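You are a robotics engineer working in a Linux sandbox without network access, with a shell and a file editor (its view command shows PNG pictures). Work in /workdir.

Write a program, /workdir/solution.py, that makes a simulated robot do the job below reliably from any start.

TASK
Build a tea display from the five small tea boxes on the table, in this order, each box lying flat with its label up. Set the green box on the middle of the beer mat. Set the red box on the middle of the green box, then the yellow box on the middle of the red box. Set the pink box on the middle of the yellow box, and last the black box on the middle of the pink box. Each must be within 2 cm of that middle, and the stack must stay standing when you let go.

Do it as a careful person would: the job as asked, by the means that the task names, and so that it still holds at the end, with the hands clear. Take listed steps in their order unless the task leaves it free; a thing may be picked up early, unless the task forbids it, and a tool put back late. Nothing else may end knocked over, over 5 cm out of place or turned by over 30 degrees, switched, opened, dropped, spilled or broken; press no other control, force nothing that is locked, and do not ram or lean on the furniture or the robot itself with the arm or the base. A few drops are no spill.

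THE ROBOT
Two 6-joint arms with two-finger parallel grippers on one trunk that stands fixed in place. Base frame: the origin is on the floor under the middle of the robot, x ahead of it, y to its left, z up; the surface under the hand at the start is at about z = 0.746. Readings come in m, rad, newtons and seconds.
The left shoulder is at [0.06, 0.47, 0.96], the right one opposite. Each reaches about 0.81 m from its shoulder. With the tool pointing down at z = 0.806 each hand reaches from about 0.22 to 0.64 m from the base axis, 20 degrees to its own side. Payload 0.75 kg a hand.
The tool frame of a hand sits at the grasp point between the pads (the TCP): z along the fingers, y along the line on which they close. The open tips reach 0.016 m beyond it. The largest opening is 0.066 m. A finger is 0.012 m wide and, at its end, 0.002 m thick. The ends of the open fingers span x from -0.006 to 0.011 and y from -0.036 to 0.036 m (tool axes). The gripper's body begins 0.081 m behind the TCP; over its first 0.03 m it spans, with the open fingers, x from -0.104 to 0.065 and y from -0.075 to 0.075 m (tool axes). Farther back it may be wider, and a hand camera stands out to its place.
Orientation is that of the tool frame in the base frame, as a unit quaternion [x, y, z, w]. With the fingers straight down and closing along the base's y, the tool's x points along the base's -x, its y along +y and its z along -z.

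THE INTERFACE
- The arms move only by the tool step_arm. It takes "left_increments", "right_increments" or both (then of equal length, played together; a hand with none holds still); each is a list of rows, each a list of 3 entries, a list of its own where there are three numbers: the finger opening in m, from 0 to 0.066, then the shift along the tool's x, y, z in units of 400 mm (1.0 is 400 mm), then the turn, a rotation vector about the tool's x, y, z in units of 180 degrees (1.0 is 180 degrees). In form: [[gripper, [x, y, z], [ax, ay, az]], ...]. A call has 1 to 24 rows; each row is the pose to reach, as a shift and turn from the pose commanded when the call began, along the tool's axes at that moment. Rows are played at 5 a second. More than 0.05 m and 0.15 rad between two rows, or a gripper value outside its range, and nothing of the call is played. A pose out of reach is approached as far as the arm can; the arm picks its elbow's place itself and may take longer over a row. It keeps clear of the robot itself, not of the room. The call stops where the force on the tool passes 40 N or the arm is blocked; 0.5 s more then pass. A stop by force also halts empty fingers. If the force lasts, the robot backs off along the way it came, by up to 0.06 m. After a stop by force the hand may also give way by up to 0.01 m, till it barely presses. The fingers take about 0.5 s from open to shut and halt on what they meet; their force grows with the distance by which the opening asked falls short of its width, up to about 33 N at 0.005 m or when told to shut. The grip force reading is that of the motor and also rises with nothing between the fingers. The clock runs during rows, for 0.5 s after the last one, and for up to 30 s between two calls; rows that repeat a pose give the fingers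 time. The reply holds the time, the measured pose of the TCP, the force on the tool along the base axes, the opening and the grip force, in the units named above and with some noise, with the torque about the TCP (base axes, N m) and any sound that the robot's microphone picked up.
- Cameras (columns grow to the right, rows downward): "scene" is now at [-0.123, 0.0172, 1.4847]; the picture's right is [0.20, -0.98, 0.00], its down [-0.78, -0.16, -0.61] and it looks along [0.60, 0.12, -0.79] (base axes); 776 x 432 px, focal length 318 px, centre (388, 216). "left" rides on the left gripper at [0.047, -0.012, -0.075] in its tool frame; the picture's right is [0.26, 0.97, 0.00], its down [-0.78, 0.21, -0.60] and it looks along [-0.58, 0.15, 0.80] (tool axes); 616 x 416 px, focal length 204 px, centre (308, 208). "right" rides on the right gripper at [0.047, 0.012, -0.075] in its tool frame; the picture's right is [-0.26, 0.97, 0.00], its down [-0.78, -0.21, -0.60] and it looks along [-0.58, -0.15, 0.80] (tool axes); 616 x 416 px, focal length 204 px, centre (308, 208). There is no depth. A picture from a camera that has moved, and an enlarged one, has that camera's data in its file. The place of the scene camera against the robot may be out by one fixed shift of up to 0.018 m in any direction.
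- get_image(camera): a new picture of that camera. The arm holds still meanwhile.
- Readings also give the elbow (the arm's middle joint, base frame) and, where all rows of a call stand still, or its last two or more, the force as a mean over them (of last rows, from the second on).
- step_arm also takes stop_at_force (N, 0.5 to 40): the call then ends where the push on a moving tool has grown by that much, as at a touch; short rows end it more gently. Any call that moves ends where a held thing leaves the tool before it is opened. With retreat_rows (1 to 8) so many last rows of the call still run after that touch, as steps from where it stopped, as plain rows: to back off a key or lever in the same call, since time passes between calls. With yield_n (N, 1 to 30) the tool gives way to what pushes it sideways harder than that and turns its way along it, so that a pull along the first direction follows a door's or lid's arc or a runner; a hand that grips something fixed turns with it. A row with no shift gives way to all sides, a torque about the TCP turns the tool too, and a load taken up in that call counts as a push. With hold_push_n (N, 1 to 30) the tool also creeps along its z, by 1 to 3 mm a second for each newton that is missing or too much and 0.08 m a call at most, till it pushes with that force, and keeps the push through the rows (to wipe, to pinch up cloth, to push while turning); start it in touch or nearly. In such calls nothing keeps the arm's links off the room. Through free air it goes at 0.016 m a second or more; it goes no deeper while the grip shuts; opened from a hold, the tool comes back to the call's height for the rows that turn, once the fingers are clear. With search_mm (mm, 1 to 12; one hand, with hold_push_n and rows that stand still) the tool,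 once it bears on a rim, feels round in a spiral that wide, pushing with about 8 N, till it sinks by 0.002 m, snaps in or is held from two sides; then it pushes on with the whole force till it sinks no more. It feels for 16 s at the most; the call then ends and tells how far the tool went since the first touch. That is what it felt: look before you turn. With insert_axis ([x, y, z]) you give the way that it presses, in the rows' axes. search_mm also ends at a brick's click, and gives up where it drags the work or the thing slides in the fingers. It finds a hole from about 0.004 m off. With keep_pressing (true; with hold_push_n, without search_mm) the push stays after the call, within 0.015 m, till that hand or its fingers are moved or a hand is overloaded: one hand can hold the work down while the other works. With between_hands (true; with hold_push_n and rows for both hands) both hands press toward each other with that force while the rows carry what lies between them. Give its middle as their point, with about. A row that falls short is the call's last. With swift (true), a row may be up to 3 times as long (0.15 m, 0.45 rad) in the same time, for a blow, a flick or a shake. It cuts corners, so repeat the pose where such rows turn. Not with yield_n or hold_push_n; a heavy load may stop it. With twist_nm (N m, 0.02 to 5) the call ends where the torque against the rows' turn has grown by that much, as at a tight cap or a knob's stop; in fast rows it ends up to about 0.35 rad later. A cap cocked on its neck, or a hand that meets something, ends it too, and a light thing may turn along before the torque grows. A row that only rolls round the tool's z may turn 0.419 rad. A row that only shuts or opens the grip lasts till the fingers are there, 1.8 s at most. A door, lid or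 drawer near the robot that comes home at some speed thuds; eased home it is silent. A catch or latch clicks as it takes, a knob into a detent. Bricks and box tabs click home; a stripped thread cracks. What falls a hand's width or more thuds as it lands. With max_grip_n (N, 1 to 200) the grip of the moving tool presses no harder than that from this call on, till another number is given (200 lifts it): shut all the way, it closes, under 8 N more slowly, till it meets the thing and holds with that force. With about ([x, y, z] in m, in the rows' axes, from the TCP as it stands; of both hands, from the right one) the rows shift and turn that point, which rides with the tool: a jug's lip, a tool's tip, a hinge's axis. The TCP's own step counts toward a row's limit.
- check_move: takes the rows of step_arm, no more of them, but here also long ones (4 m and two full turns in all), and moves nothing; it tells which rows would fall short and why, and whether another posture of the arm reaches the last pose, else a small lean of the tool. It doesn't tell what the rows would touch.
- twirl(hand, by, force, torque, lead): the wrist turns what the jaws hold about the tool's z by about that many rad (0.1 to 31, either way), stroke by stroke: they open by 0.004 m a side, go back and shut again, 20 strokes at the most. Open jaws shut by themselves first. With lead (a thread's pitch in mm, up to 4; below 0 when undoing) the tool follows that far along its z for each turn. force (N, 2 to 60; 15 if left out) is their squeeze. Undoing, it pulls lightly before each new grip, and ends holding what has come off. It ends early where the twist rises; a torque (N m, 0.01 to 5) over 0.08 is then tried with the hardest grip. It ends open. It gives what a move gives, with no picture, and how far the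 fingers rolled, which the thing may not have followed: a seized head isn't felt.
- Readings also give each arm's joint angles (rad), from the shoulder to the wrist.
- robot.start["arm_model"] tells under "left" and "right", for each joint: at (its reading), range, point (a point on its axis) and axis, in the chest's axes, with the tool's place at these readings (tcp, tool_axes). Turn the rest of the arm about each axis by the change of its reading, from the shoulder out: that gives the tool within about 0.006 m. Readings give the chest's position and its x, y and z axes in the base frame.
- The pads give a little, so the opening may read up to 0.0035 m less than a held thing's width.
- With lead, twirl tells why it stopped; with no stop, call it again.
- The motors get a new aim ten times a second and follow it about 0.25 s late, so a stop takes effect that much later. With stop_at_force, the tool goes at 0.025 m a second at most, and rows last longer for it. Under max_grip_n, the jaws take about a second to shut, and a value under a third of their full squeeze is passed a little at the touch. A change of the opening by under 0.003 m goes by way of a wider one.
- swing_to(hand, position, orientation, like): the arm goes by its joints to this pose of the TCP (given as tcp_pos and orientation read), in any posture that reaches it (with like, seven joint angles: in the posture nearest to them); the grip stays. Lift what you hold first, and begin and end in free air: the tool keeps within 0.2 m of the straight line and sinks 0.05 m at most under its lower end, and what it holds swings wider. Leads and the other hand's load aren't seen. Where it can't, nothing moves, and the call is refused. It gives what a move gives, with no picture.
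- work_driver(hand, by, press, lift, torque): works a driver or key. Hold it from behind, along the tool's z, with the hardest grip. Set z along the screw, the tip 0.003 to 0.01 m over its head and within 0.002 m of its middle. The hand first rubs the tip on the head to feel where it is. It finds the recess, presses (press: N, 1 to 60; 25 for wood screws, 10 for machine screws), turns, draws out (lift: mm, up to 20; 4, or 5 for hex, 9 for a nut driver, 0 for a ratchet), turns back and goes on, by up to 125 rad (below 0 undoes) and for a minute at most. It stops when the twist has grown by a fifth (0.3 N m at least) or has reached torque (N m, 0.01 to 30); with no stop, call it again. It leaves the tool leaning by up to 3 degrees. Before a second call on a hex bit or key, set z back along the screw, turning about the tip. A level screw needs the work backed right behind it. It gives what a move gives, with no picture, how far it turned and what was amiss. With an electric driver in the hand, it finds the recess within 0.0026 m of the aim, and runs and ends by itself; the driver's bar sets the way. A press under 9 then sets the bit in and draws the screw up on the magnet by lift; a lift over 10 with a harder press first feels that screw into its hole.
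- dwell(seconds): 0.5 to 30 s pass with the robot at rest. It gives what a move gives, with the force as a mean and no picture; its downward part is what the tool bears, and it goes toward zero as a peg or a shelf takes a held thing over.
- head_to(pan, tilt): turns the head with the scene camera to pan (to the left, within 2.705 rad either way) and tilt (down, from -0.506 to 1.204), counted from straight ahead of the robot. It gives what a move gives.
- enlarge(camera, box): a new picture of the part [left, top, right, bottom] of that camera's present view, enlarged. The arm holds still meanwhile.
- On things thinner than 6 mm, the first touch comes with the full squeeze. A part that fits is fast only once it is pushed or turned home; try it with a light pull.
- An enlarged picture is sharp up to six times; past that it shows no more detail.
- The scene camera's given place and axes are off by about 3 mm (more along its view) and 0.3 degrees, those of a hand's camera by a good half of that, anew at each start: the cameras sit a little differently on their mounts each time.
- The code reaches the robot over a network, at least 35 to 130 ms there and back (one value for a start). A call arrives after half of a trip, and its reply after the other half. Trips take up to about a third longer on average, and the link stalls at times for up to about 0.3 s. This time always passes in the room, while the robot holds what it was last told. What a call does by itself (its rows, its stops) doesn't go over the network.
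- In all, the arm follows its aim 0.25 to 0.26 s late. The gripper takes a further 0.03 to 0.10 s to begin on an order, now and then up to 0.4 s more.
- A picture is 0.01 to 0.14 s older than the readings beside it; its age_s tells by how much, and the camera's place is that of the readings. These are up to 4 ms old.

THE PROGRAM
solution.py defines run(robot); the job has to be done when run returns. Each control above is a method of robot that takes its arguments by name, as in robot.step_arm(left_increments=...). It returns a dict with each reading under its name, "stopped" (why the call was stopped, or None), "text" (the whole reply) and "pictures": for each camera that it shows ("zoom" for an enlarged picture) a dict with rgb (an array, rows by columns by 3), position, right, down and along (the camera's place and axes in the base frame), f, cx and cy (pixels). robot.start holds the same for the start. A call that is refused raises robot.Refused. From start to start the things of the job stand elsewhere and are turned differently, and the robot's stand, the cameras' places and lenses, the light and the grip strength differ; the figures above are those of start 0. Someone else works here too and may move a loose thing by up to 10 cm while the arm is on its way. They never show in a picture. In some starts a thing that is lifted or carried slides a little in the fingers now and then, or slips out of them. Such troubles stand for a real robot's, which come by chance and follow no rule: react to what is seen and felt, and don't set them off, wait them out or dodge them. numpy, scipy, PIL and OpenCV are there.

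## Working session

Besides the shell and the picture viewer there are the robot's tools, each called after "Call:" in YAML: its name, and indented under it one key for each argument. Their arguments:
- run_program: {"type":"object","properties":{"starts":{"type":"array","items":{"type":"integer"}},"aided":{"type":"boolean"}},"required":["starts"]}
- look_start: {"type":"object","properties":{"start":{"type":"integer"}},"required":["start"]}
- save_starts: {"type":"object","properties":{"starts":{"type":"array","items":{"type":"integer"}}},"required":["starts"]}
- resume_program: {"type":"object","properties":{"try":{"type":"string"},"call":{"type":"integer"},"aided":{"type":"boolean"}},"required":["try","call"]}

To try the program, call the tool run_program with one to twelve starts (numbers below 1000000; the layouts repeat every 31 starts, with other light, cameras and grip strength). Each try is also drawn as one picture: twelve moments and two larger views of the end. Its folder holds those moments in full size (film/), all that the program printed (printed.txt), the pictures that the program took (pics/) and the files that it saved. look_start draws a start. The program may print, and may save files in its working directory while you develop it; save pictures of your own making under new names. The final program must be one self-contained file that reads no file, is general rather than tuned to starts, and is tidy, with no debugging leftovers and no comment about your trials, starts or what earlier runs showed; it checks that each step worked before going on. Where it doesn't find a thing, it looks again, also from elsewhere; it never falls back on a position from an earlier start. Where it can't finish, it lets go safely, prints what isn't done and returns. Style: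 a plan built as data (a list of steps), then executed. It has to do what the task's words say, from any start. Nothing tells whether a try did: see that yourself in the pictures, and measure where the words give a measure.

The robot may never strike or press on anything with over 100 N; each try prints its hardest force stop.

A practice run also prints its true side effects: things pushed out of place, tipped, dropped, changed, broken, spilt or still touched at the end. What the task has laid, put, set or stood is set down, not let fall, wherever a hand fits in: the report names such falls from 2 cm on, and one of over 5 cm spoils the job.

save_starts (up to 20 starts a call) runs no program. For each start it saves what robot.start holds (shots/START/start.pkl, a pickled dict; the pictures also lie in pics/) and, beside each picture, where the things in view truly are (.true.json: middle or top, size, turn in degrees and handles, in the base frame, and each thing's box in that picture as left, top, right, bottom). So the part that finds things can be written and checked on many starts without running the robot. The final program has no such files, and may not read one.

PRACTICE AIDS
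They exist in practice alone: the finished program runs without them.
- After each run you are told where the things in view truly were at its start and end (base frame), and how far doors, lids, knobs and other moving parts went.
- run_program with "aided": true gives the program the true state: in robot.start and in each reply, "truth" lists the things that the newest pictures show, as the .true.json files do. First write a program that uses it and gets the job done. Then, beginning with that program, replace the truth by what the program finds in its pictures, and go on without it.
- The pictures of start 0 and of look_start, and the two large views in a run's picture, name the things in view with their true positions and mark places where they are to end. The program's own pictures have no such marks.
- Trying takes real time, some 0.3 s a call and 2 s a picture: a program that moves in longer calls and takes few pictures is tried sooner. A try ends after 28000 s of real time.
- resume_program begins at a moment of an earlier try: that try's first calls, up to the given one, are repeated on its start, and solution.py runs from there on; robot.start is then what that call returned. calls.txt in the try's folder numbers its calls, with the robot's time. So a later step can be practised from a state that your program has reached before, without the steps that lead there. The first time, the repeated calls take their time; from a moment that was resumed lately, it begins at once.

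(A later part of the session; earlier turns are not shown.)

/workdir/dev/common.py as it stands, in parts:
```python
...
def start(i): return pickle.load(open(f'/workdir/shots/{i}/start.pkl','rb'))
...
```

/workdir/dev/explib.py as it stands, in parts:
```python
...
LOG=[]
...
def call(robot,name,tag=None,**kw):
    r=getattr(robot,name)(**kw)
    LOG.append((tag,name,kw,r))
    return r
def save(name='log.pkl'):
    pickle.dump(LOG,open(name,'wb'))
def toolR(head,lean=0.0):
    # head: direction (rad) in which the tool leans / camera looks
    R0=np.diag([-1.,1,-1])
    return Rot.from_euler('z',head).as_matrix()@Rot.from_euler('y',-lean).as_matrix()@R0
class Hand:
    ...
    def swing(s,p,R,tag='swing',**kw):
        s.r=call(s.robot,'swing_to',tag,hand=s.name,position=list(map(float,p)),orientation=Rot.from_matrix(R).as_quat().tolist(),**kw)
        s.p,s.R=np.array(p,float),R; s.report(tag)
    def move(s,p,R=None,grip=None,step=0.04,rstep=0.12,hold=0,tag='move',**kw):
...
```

View /workdir/runs/003_start0/film.png

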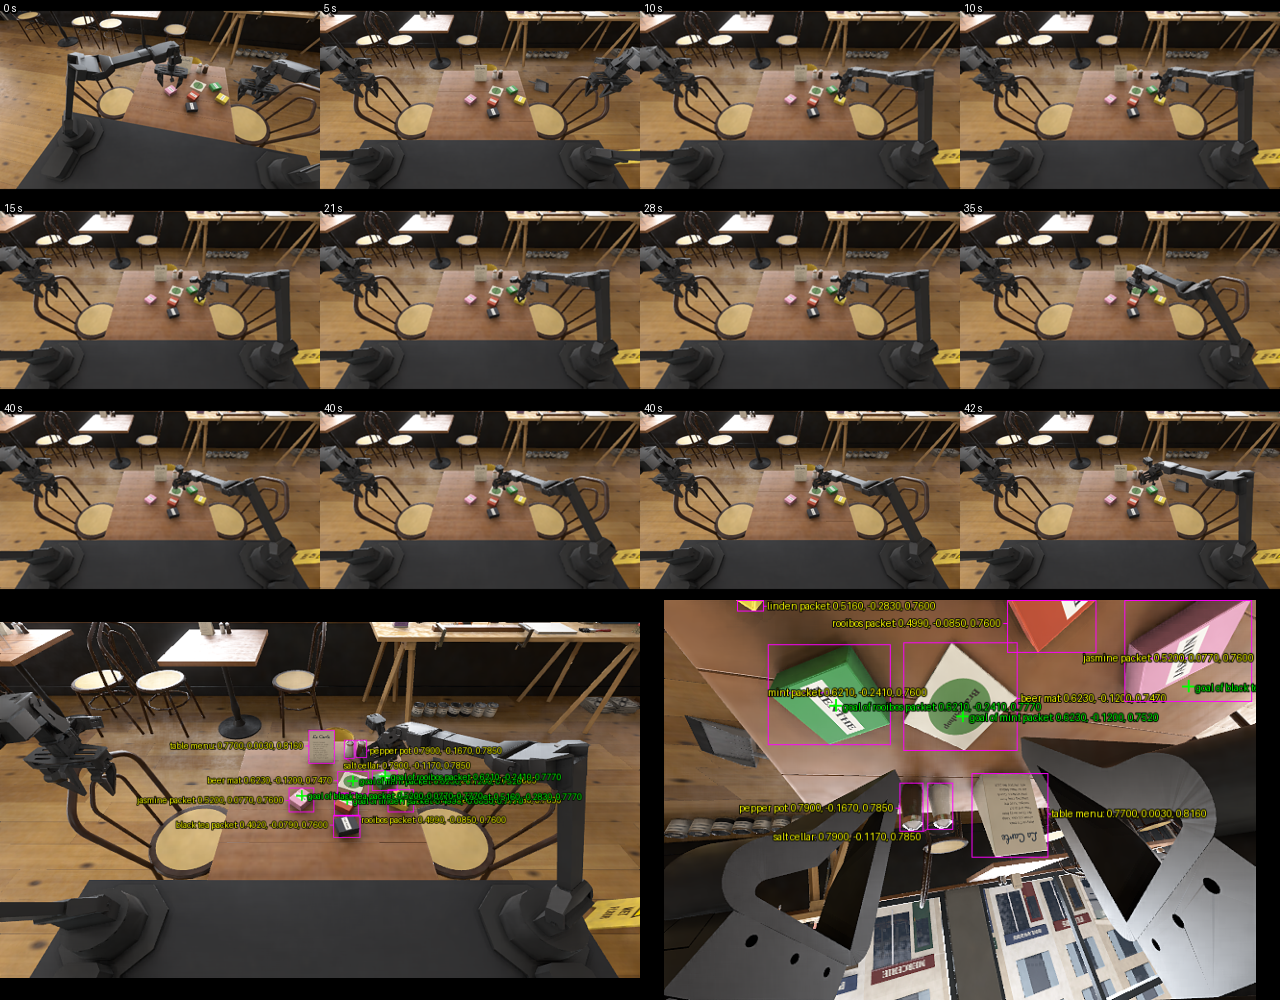

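```bash
cd /workdir/runs/003_start0/pics; python3 -c "
import cv2,numpy as np
a=[cv2.imread(f) for f in ['005_zoom.png','006_zoom.png','007_zoom.png','055_zoom.png']]
cv2.imwrite('/workdir/dev/a.png',np.vstack([np.hstack(a[:2]),np.hstack(a[2:])]))
a=[cv2.imread(f) for f in ['009_right.png','011_right.png','016_right.png','017_zoom.png','027_right.png','043_right.png','049_right.png','051_right.png','054_right.png']]
cv2.imwrite('/workdir/dev/b.png',np.vstack([np.hstack(a[i:i+3]) for i in (0,3,6)]))
"
```

```text
(no output)
```

View /workdir/dev/a.png

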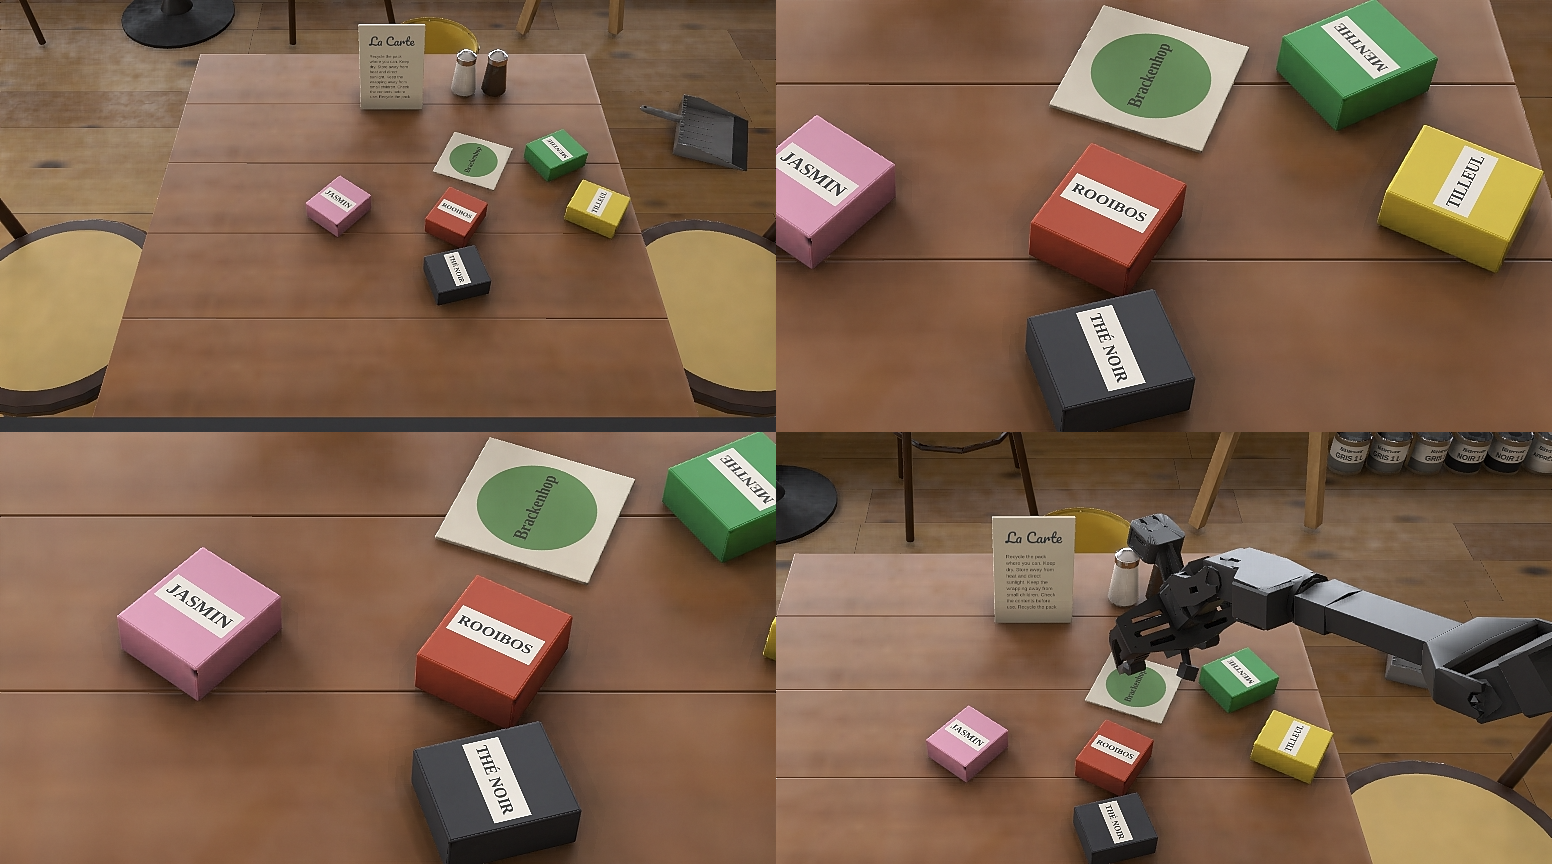

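View /workdir/dev/b.png

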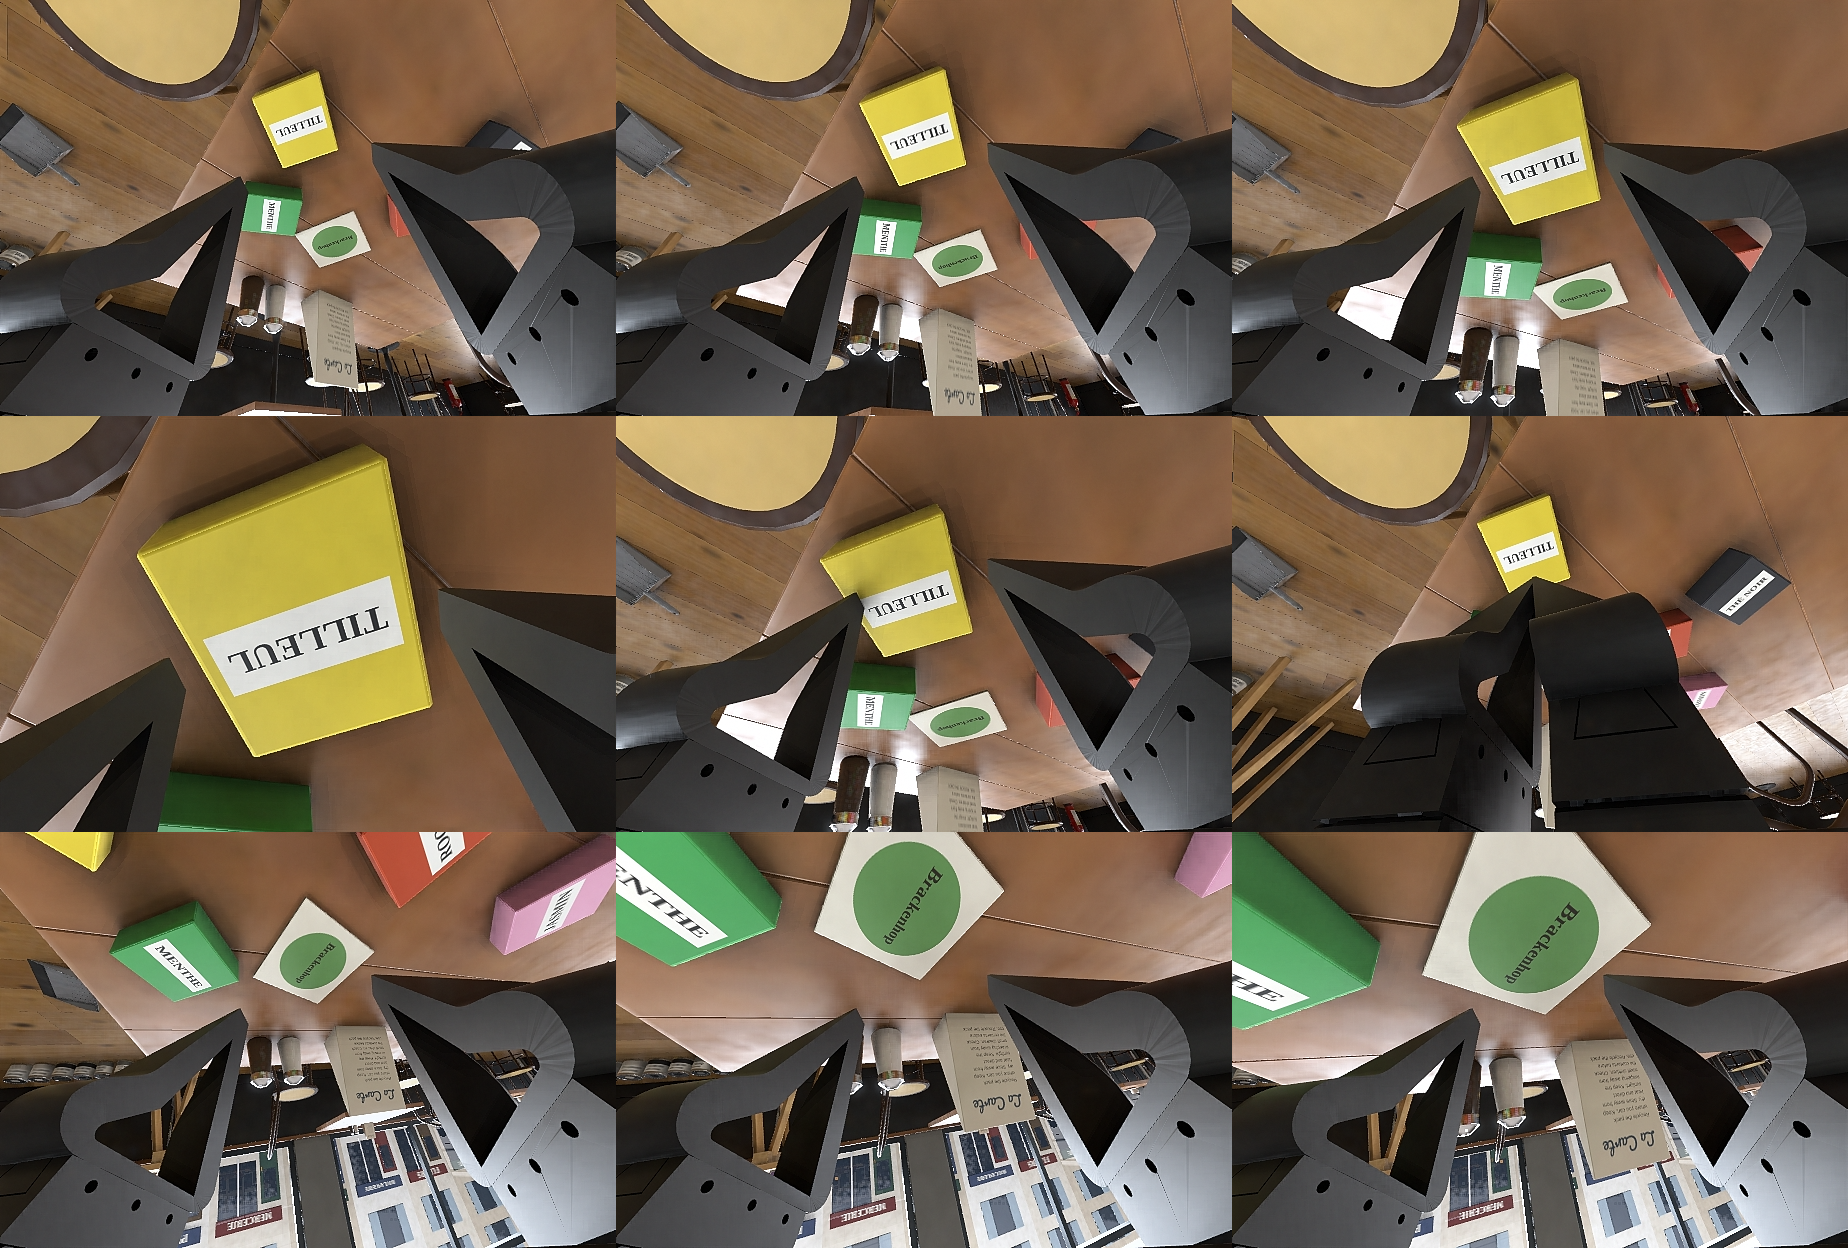

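```bash
cd /workdir/dev; cat > kin.py <<'E'
import numpy as np
from scipy.spatial.transform import Rotation as Rot
def Rz(a): c,s=np.cos(a),np.sin(a); return np.array([[c,-s,0],[s,c,0],[0,0,1.]])
def Ry(a): c,s=np.cos(a),np.sin(a); return np.array([[c,0,s],[0,1.,0],[-s,0,c]])
SH={'left':np.array([.06,.47,.96]),'right':np.array([.06,-.47,.96])}
UP=np.hypot(.0596,.3); OFF=np.arctan2(.0596,.3); FORE=.3; HAND=.1997
# canonical joints (right arm signs); left flips 0,3,5
def canon(h,q7):
    q=np.array(q7)[[0,1,3,4,5,6]]
    return q*([-1,1,1,-1,1,-1] if h=='left' else 1)
def fk(h,q):
    R1=Rz(q[0])@Ry(q[1]); e=SH[h]+R1@[.0596,0,.3]
    R2=R1@Ry(q[2]); w=e+R2@[0,0,FORE]
    R=R2@Rz(q[3])@Ry(q[4])@Rz(q[5])
    return w+R@[0,0,HAND],R
def ik(h,p,R):
    w=p-R[:,2]*HAND-SH[h]
    a=np.arctan2(w[1],w[0]); r=np.hypot(w[0],w[1]); d=np.hypot(r,w[2])
    c=np.clip((d*d-UP*UP-FORE*FORE)/(2*UP*FORE),-1,1); b=np.arccos(c)
    s=np.arctan2(r,w[2])-np.arctan2(FORE*np.sin(b),UP+FORE*np.cos(b))-OFF; e=b+OFF
    M=(Rz(a)@Ry(s+e)).T@R
    return np.array([a,s,e,np.arctan2(M[1,2],M[0,2]),np.arccos(np.clip(M[2,2],-1,1)),np.arctan2(M[2,1],-M[2,0])])
E
cat > j1.py <<'E'
import pickle,sys
from kin import *
L=pickle.load(open(sys.argv[1],'rb'))
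cmd={}
np.set_printoptions(linewidth=200,suppress=True)
prev={}
for tag,name,kw,r in L:
    for h in ['left','right']:
        moved=False
        if name=='swing_to' and kw['hand']==h: cmd[h]=(np.array(kw['position']),Rot.from_quat(kw['orientation']).as_matrix()); moved=True
        if name=='step_arm' and h+'_increments' in kw:
            g,d,w=kw[h+'_increments'][-1]; p,R=cmd[h]; cmd[h]=(p+R@d*0.4,R@Rot.from_rotvec(np.array(w)*np.pi).as_matrix()); moved=True
        if moved or (name=='dwell' and h=='right'):
            q=canon(h,r[h+'_joint angles']); qc=ik(h,*cmd[h]); pm=np.array(r[h+'_tcp_pos']); Rm=Rot.from_quat(r[h+'_orientation']).as_matrix()
            qm=ik(h,pm,Rm)
            dq=qc-prev.get(h,qc); prev[h]=qc
            print(f'{tag:6s}',h[0],np.round(qc,2),'dq',np.round(dq*1e3).astype(int),'err',np.round((q-qc)*1e3).astype(int),'err2',np.round((qm-qc)*1e3).astype(int),'fk',np.round((fk(h,q)[0]-pm)*1e3,1))
E
python3 j1.py ../runs/003_start0/log.pkl
```

```text
swing  l [ 0.21 -0.38  1.98  0.    1.53  0.21] dq [0 0 0 0 0 0] err [-3 23 -3 -2  5 -1] err2 [-2 22 -2 -1  2 -2] fk [ 0.  -0.4  0.2]
swing  r [-0.21 -0.38  1.98  0.    1.53 -0.21] dq [0 0 0 0 0 0] err [ 8 25 -3 -3 -4  4] err2 [ 7 24 -2 -3 -7  6] fk [-0.1  0.3  0.2]
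move   r [ 0.39  0.54  1.33  0.    1.28 -0.64] dq [ 597  915 -658    0 -257 -433] err [-1  4 20  0 -5  8] err2 [-1  3 19  0 -5  9] fk [-0.2  0.1 -0.3]
move   r [ 0.39  0.6   1.39  0.    1.15 -0.64] dq [   0   63   68    0 -131    0] err [-1 -2  6  0 -2  3] err2 [ 0 -2  8  0 -4  3] fk [ 0.4 -0.2  0.5]
move   r [ 0.39  0.65  1.42  0.    1.07 -0.64] dq [  0  47  26   0 -73   0] err [-1  2  1  0  0  1] err2 [-1  1  2  0 -1  2] fk [-0.1  0.1 -0.1]
move   r [ 0.39  0.68  1.43  0.    1.03 -0.64] dq [  0  35  11   0 -46   0] err [-1 -1  3  0  1  1] err2 [-1 -2  5  0 -1  2] fk [-0.1  0.   0.1]
y1     r [ 0.39  0.68  1.43  0.    1.03 -0.64] dq [ 2 -2  3  0 -2  2] err [-2  2  1  0 -2 -1] err2 [-3  2  3  0 -3  1] fk [0.4 0.3 0.3]
y2     r [ 0.4   0.68  1.44  0.    1.02 -0.63] dq [ 2 -2  3  0 -2  2] err [-4  4  5  0 -2 -2] err2 [-4  4  6 -1 -4 -1] fk [0.  0.3 0.3]
y3     r [ 0.4   0.68  1.44  0.    1.02 -0.63] dq [ 2 -2  3  0 -2  2] err [-4  6  5  0 -3 -4] err2 [-5  6  4  1 -2 -4] fk [-0.4  0.4 -0. ]
y4     r [ 0.4   0.68  1.44  0.    1.02 -0.63] dq [ 2 -2  3  0 -2  2] err [-4  8  4  0 -2 -4] err2 [-5  8  5  1 -5 -5] fk [-0.1 -0.2  0.3]
y6     r [ 0.4   0.67  1.45  0.    1.02 -0.63] dq [ 3 -3  7  0 -3  3] err [-4 11  0  0  1 -4] err2 [-4 12  1  1 -3 -4] fk [-0.3 -0.2  0.5]
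y8     r [ 0.41  0.67  1.46  0.    1.01 -0.62] dq [ 3 -3  7  0 -3  3] err [-5 17  1  0  0 -5] err2 [-5 15  1  0  0 -4] fk [-0.1 -0.3 -0.6]
y10    r [ 0.41  0.67  1.46  0.    1.01 -0.62] dq [ 3 -3  6  0 -3  3] err [-3 20 -1  0  0 -6] err2 [-4 19  0  0  0 -4] fk [-0.3  0.2 -0.5]
y8     r [ 0.41  0.67  1.46  0.    1.01 -0.62] dq [-3  3 -6  0  3 -3] err [ 0 15  6  0 -3 -2] err2 [-1 15  7  0 -4  0] fk [0.2 0.4 0.7]
y6     r [ 0.4   0.67  1.45  0.    1.02 -0.63] dq [-3  3 -7  0  3 -3] err [ 3 11 12  0 -6  1] err2 [ 3 12 13  0 -7  3] fk [0.1 0.4 0.6]
y4     r [ 0.4   0.68  1.44  0.    1.02 -0.63] dq [-3  3 -7  0  3 -3] err [ 3  8 19  0 -9  1] err2 [ 2  9 19  0 -9  3] fk [0.  0.1 0.5]
y2     r [ 0.4   0.68  1.44  0.    1.02 -0.63] dq [-3  3 -7  0  3 -3] err [ 1  6 19  0 -9  1] err2 [  1   5  21   0 -11   3] fk [ 0.2 -0.2 -0.1]
y0     r [ 0.39  0.68  1.43  0.    1.03 -0.64] dq [-3  4 -7  0  3 -3] err [ 2  3 20  0 -9  4] err2 [  3   1  23   1 -14   4] fk [-0.2 -0.5 -0.3]
y-2    r [ 0.39  0.69  1.42  0.    1.03 -0.64] dq [-3  4 -7  0  3 -3] err [  4   2  18   0 -11   4] err2 [  3   2  19   1 -11   4] fk [0.1 0.4 0.1]
y-4    r [ 0.39  0.69  1.42  0.    1.03 -0.64] dq [-3  4 -7  0  3 -3] err [ 4  3 17  0 -8  3] err2 [ 3  2 16  1 -8  3] fk [-0.3 -0.1 -0.4]
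y-6    r [ 0.38  0.69  1.41  0.    1.04 -0.65] dq [-3  4 -7  0  3 -3] err [ 4  1 20  0 -9  4] err2 [  3   0  20   1 -10   3] fk [-0.4  0.1 -0.6]
dwell  r [ 0.38  0.69  1.41  0.    1.04 -0.65] dq [0 0 0 0 0 0] err [ 2  1 17  0 -7  2] err2 [  2   0  18   1 -10   3] fk [-0.3 -0.5 -0.1]
move   r [ 0.39  0.54  1.33  0.    1.28 -0.64] dq [  10 -155  -85    0  240   10] err [-1 51  7 -2 -2 -1] err2 [-1 50  8 -1 -4 -2] fk [ 0.1 -0.1 -0.2]
move   r [ 0.39  0.54  1.33  0.    1.28 -0.64] dq [0 0 0 0 0 0] err [ 1 47  6 -3 -2  3] err2 [ 1 47  7 -2 -3  2] fk [-0.1  0.1  0.2]
move   r [0.72 0.96 0.73 0.   1.46 1.28] dq [ 326  418 -597    0  180 1914] err [ -4   3  21   0  -7 -12] err2 [ -4   3  22   1  -7 -10] fk [0.2 0.2 0.2]
move   r [ 0.55  0.57  1.35  0.    0.73 -0.  ] dq [ -163  -383   620     1  -725 -1279] err [  4  49  -5 -10  13   7] err2 [ 3 49 -3 -7 13  5] fk [0.1 0.2 0. ]
move   r [ 0.56  0.93  0.86 -0.    0.86  0.  ] dq [   1  357 -491   -1  133    2] err [ 1 -6 34 -3 -9  0] err2 [ 0 -6 35 -1 -9 -2] fk [0.1 0.4 0.8]
move   r [ 0.56  1.    0.89 -0.    0.76  0.  ] dq [   0   70   36    0 -105    0] err [ 1 -1 12 -3  2  0] err2 [ 1  0 10 -5  4  3] fk [-0.6  0.  -0.7]
move   r [ 0.55  0.55  1.32  0.    0.78 -0.  ] dq [  -1 -450  425    1   25   -2] err [ 2 44  1 -4 -4  2] err2 [ 1 45  1 -1 -7  1] fk [-0.3 -0.1  0.5]
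```

```bash
cd /workdir; cat > dev/exp2.py <<'E'
NAMES={'mint packet':'green','rooibos packet':'red','linden packet':'yellow','jasmine packet':'pink','black tea packet':'black','beer mat':'mat'}
def proj(c,P):
    d=np.asarray(P)-c['position']; z=d@c['along']
    return np.stack([c['cx']+c['f']*(d@c['right'])/z,c['cy']+c['f']*(d@c['down'])/z],-1)
def need(h,p,d):
    for th in range(0,46,1):
        R=toolR(d,np.radians(th))
        if np.linalg.norm(p-R[:,2]*HAND-SH[h])<0.585 and np.linalg.norm(p+[0,0,.12]-R[:,2]*HAND-SH[h])<0.598: return th
    return 99
def run(robot):
    rng=np.random.default_rng(int(abs(robot.start['left_tcp_pos'][0])*1e4))
    LOG.append(('start','start',{},robot.start))
    H={h:Hand(robot,h) for h in SH}
    park=lambda h:np.array([0.30,0.52 if h=='left' else -0.52,1.05])
    try:
        for h in H: H[h].swing(park(h),toolR(0))
        call(robot,'head_to','head',pan=0.0,tilt=0.88)
        r=call(robot,'get_image','scene',camera='scene'); c=r['pictures']['scene']
        T={NAMES[t['name']]:t for t in r['truth'] if t['name'] in NAMES}
        uv=proj(c,[[x,y,.76] for x in (.2,.9) for y in (-.5,.5)])
        call(robot,'enlarge','table',camera='scene',box=[int(v) for v in (*np.maximum(uv.min(0),0),*np.minimum(uv.max(0),[776,432]))])
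        uv=proj(c,[t['centre'] for t in T.values()])
        call(robot,'enlarge','things',camera='scene',box=[int(v) for v in (*(uv.min(0)-25),*(uv.max(0)+25))])
        for n,t in T.items():
            p=np.array(t['centre']); best=None
            for h in H:
                rad=np.arctan2(*(p-SH[h])[1::-1])
                for d in ([np.radians(t['yaw']+90),np.radians(t['yaw']-90)] if n!='mat' else [rad]):
                    off=abs((d-rad+np.pi)%(2*np.pi)-np.pi)
                    if off>np.pi/2: continue
                    k=need(h,p,d)
                    if best is None or k+off<best[0]: best=(k+off,h,d,k)
            if best[3]>45:
                h=min(H,key=lambda h:np.linalg.norm(p-SH[h])); d=np.arctan2(*(p-SH[h])[1::-1]); k=need(h,p,d)
                if k>45: continue
            else: _,h,d,k=best
            A=H[h]; R=toolR(d,np.radians(k))
            up=np.array([p[0],p[1],0.96]); w=up-R[:,2]*HAND-SH[h]
            if np.linalg.norm(w)>0.58:
                u=np.array([w[0],w[1],0]); r0=np.linalg.norm(u); up-=u/r0*(r0-np.sqrt(.58**2-w[2]**2))
            A.move(up,R,tag='up')
            A.move([p[0],p[1],0.87],R,step=0.025,tag='h87'); call(robot,'get_image',n+'87',camera=h)
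            A.move([p[0],p[1],0.812],R,step=0.015,tag='h81'); call(robot,'get_image',n+'81',camera=h)
            if n in('black','red'): call(robot,'enlarge',n+'81z',camera=h,box=[158,40,458,240])
            A.move([p[0],p[1],0.87],R,step=0.015,tag='back')
            for i in range(3):
                q=ik(h,A.p,A.R); q2=q+rng.choice([-1,1],6)*[.03,.07,.07,.04,.05,.06]
                p2,R2=fk(h,q2)
                if p2[2]>0.86 and q2[2]>0.42: A.move(p2,R2,step=0.015,rstep=0.05,tag='rnd')
            A.move(up,R,tag='up')
            A.move(park(h),toolR(0),tag='park')
    finally:
        save()
E
cat dev/explib.py dev/kin.py dev/exp2.py > solution.py
```

```text
(no output)
```

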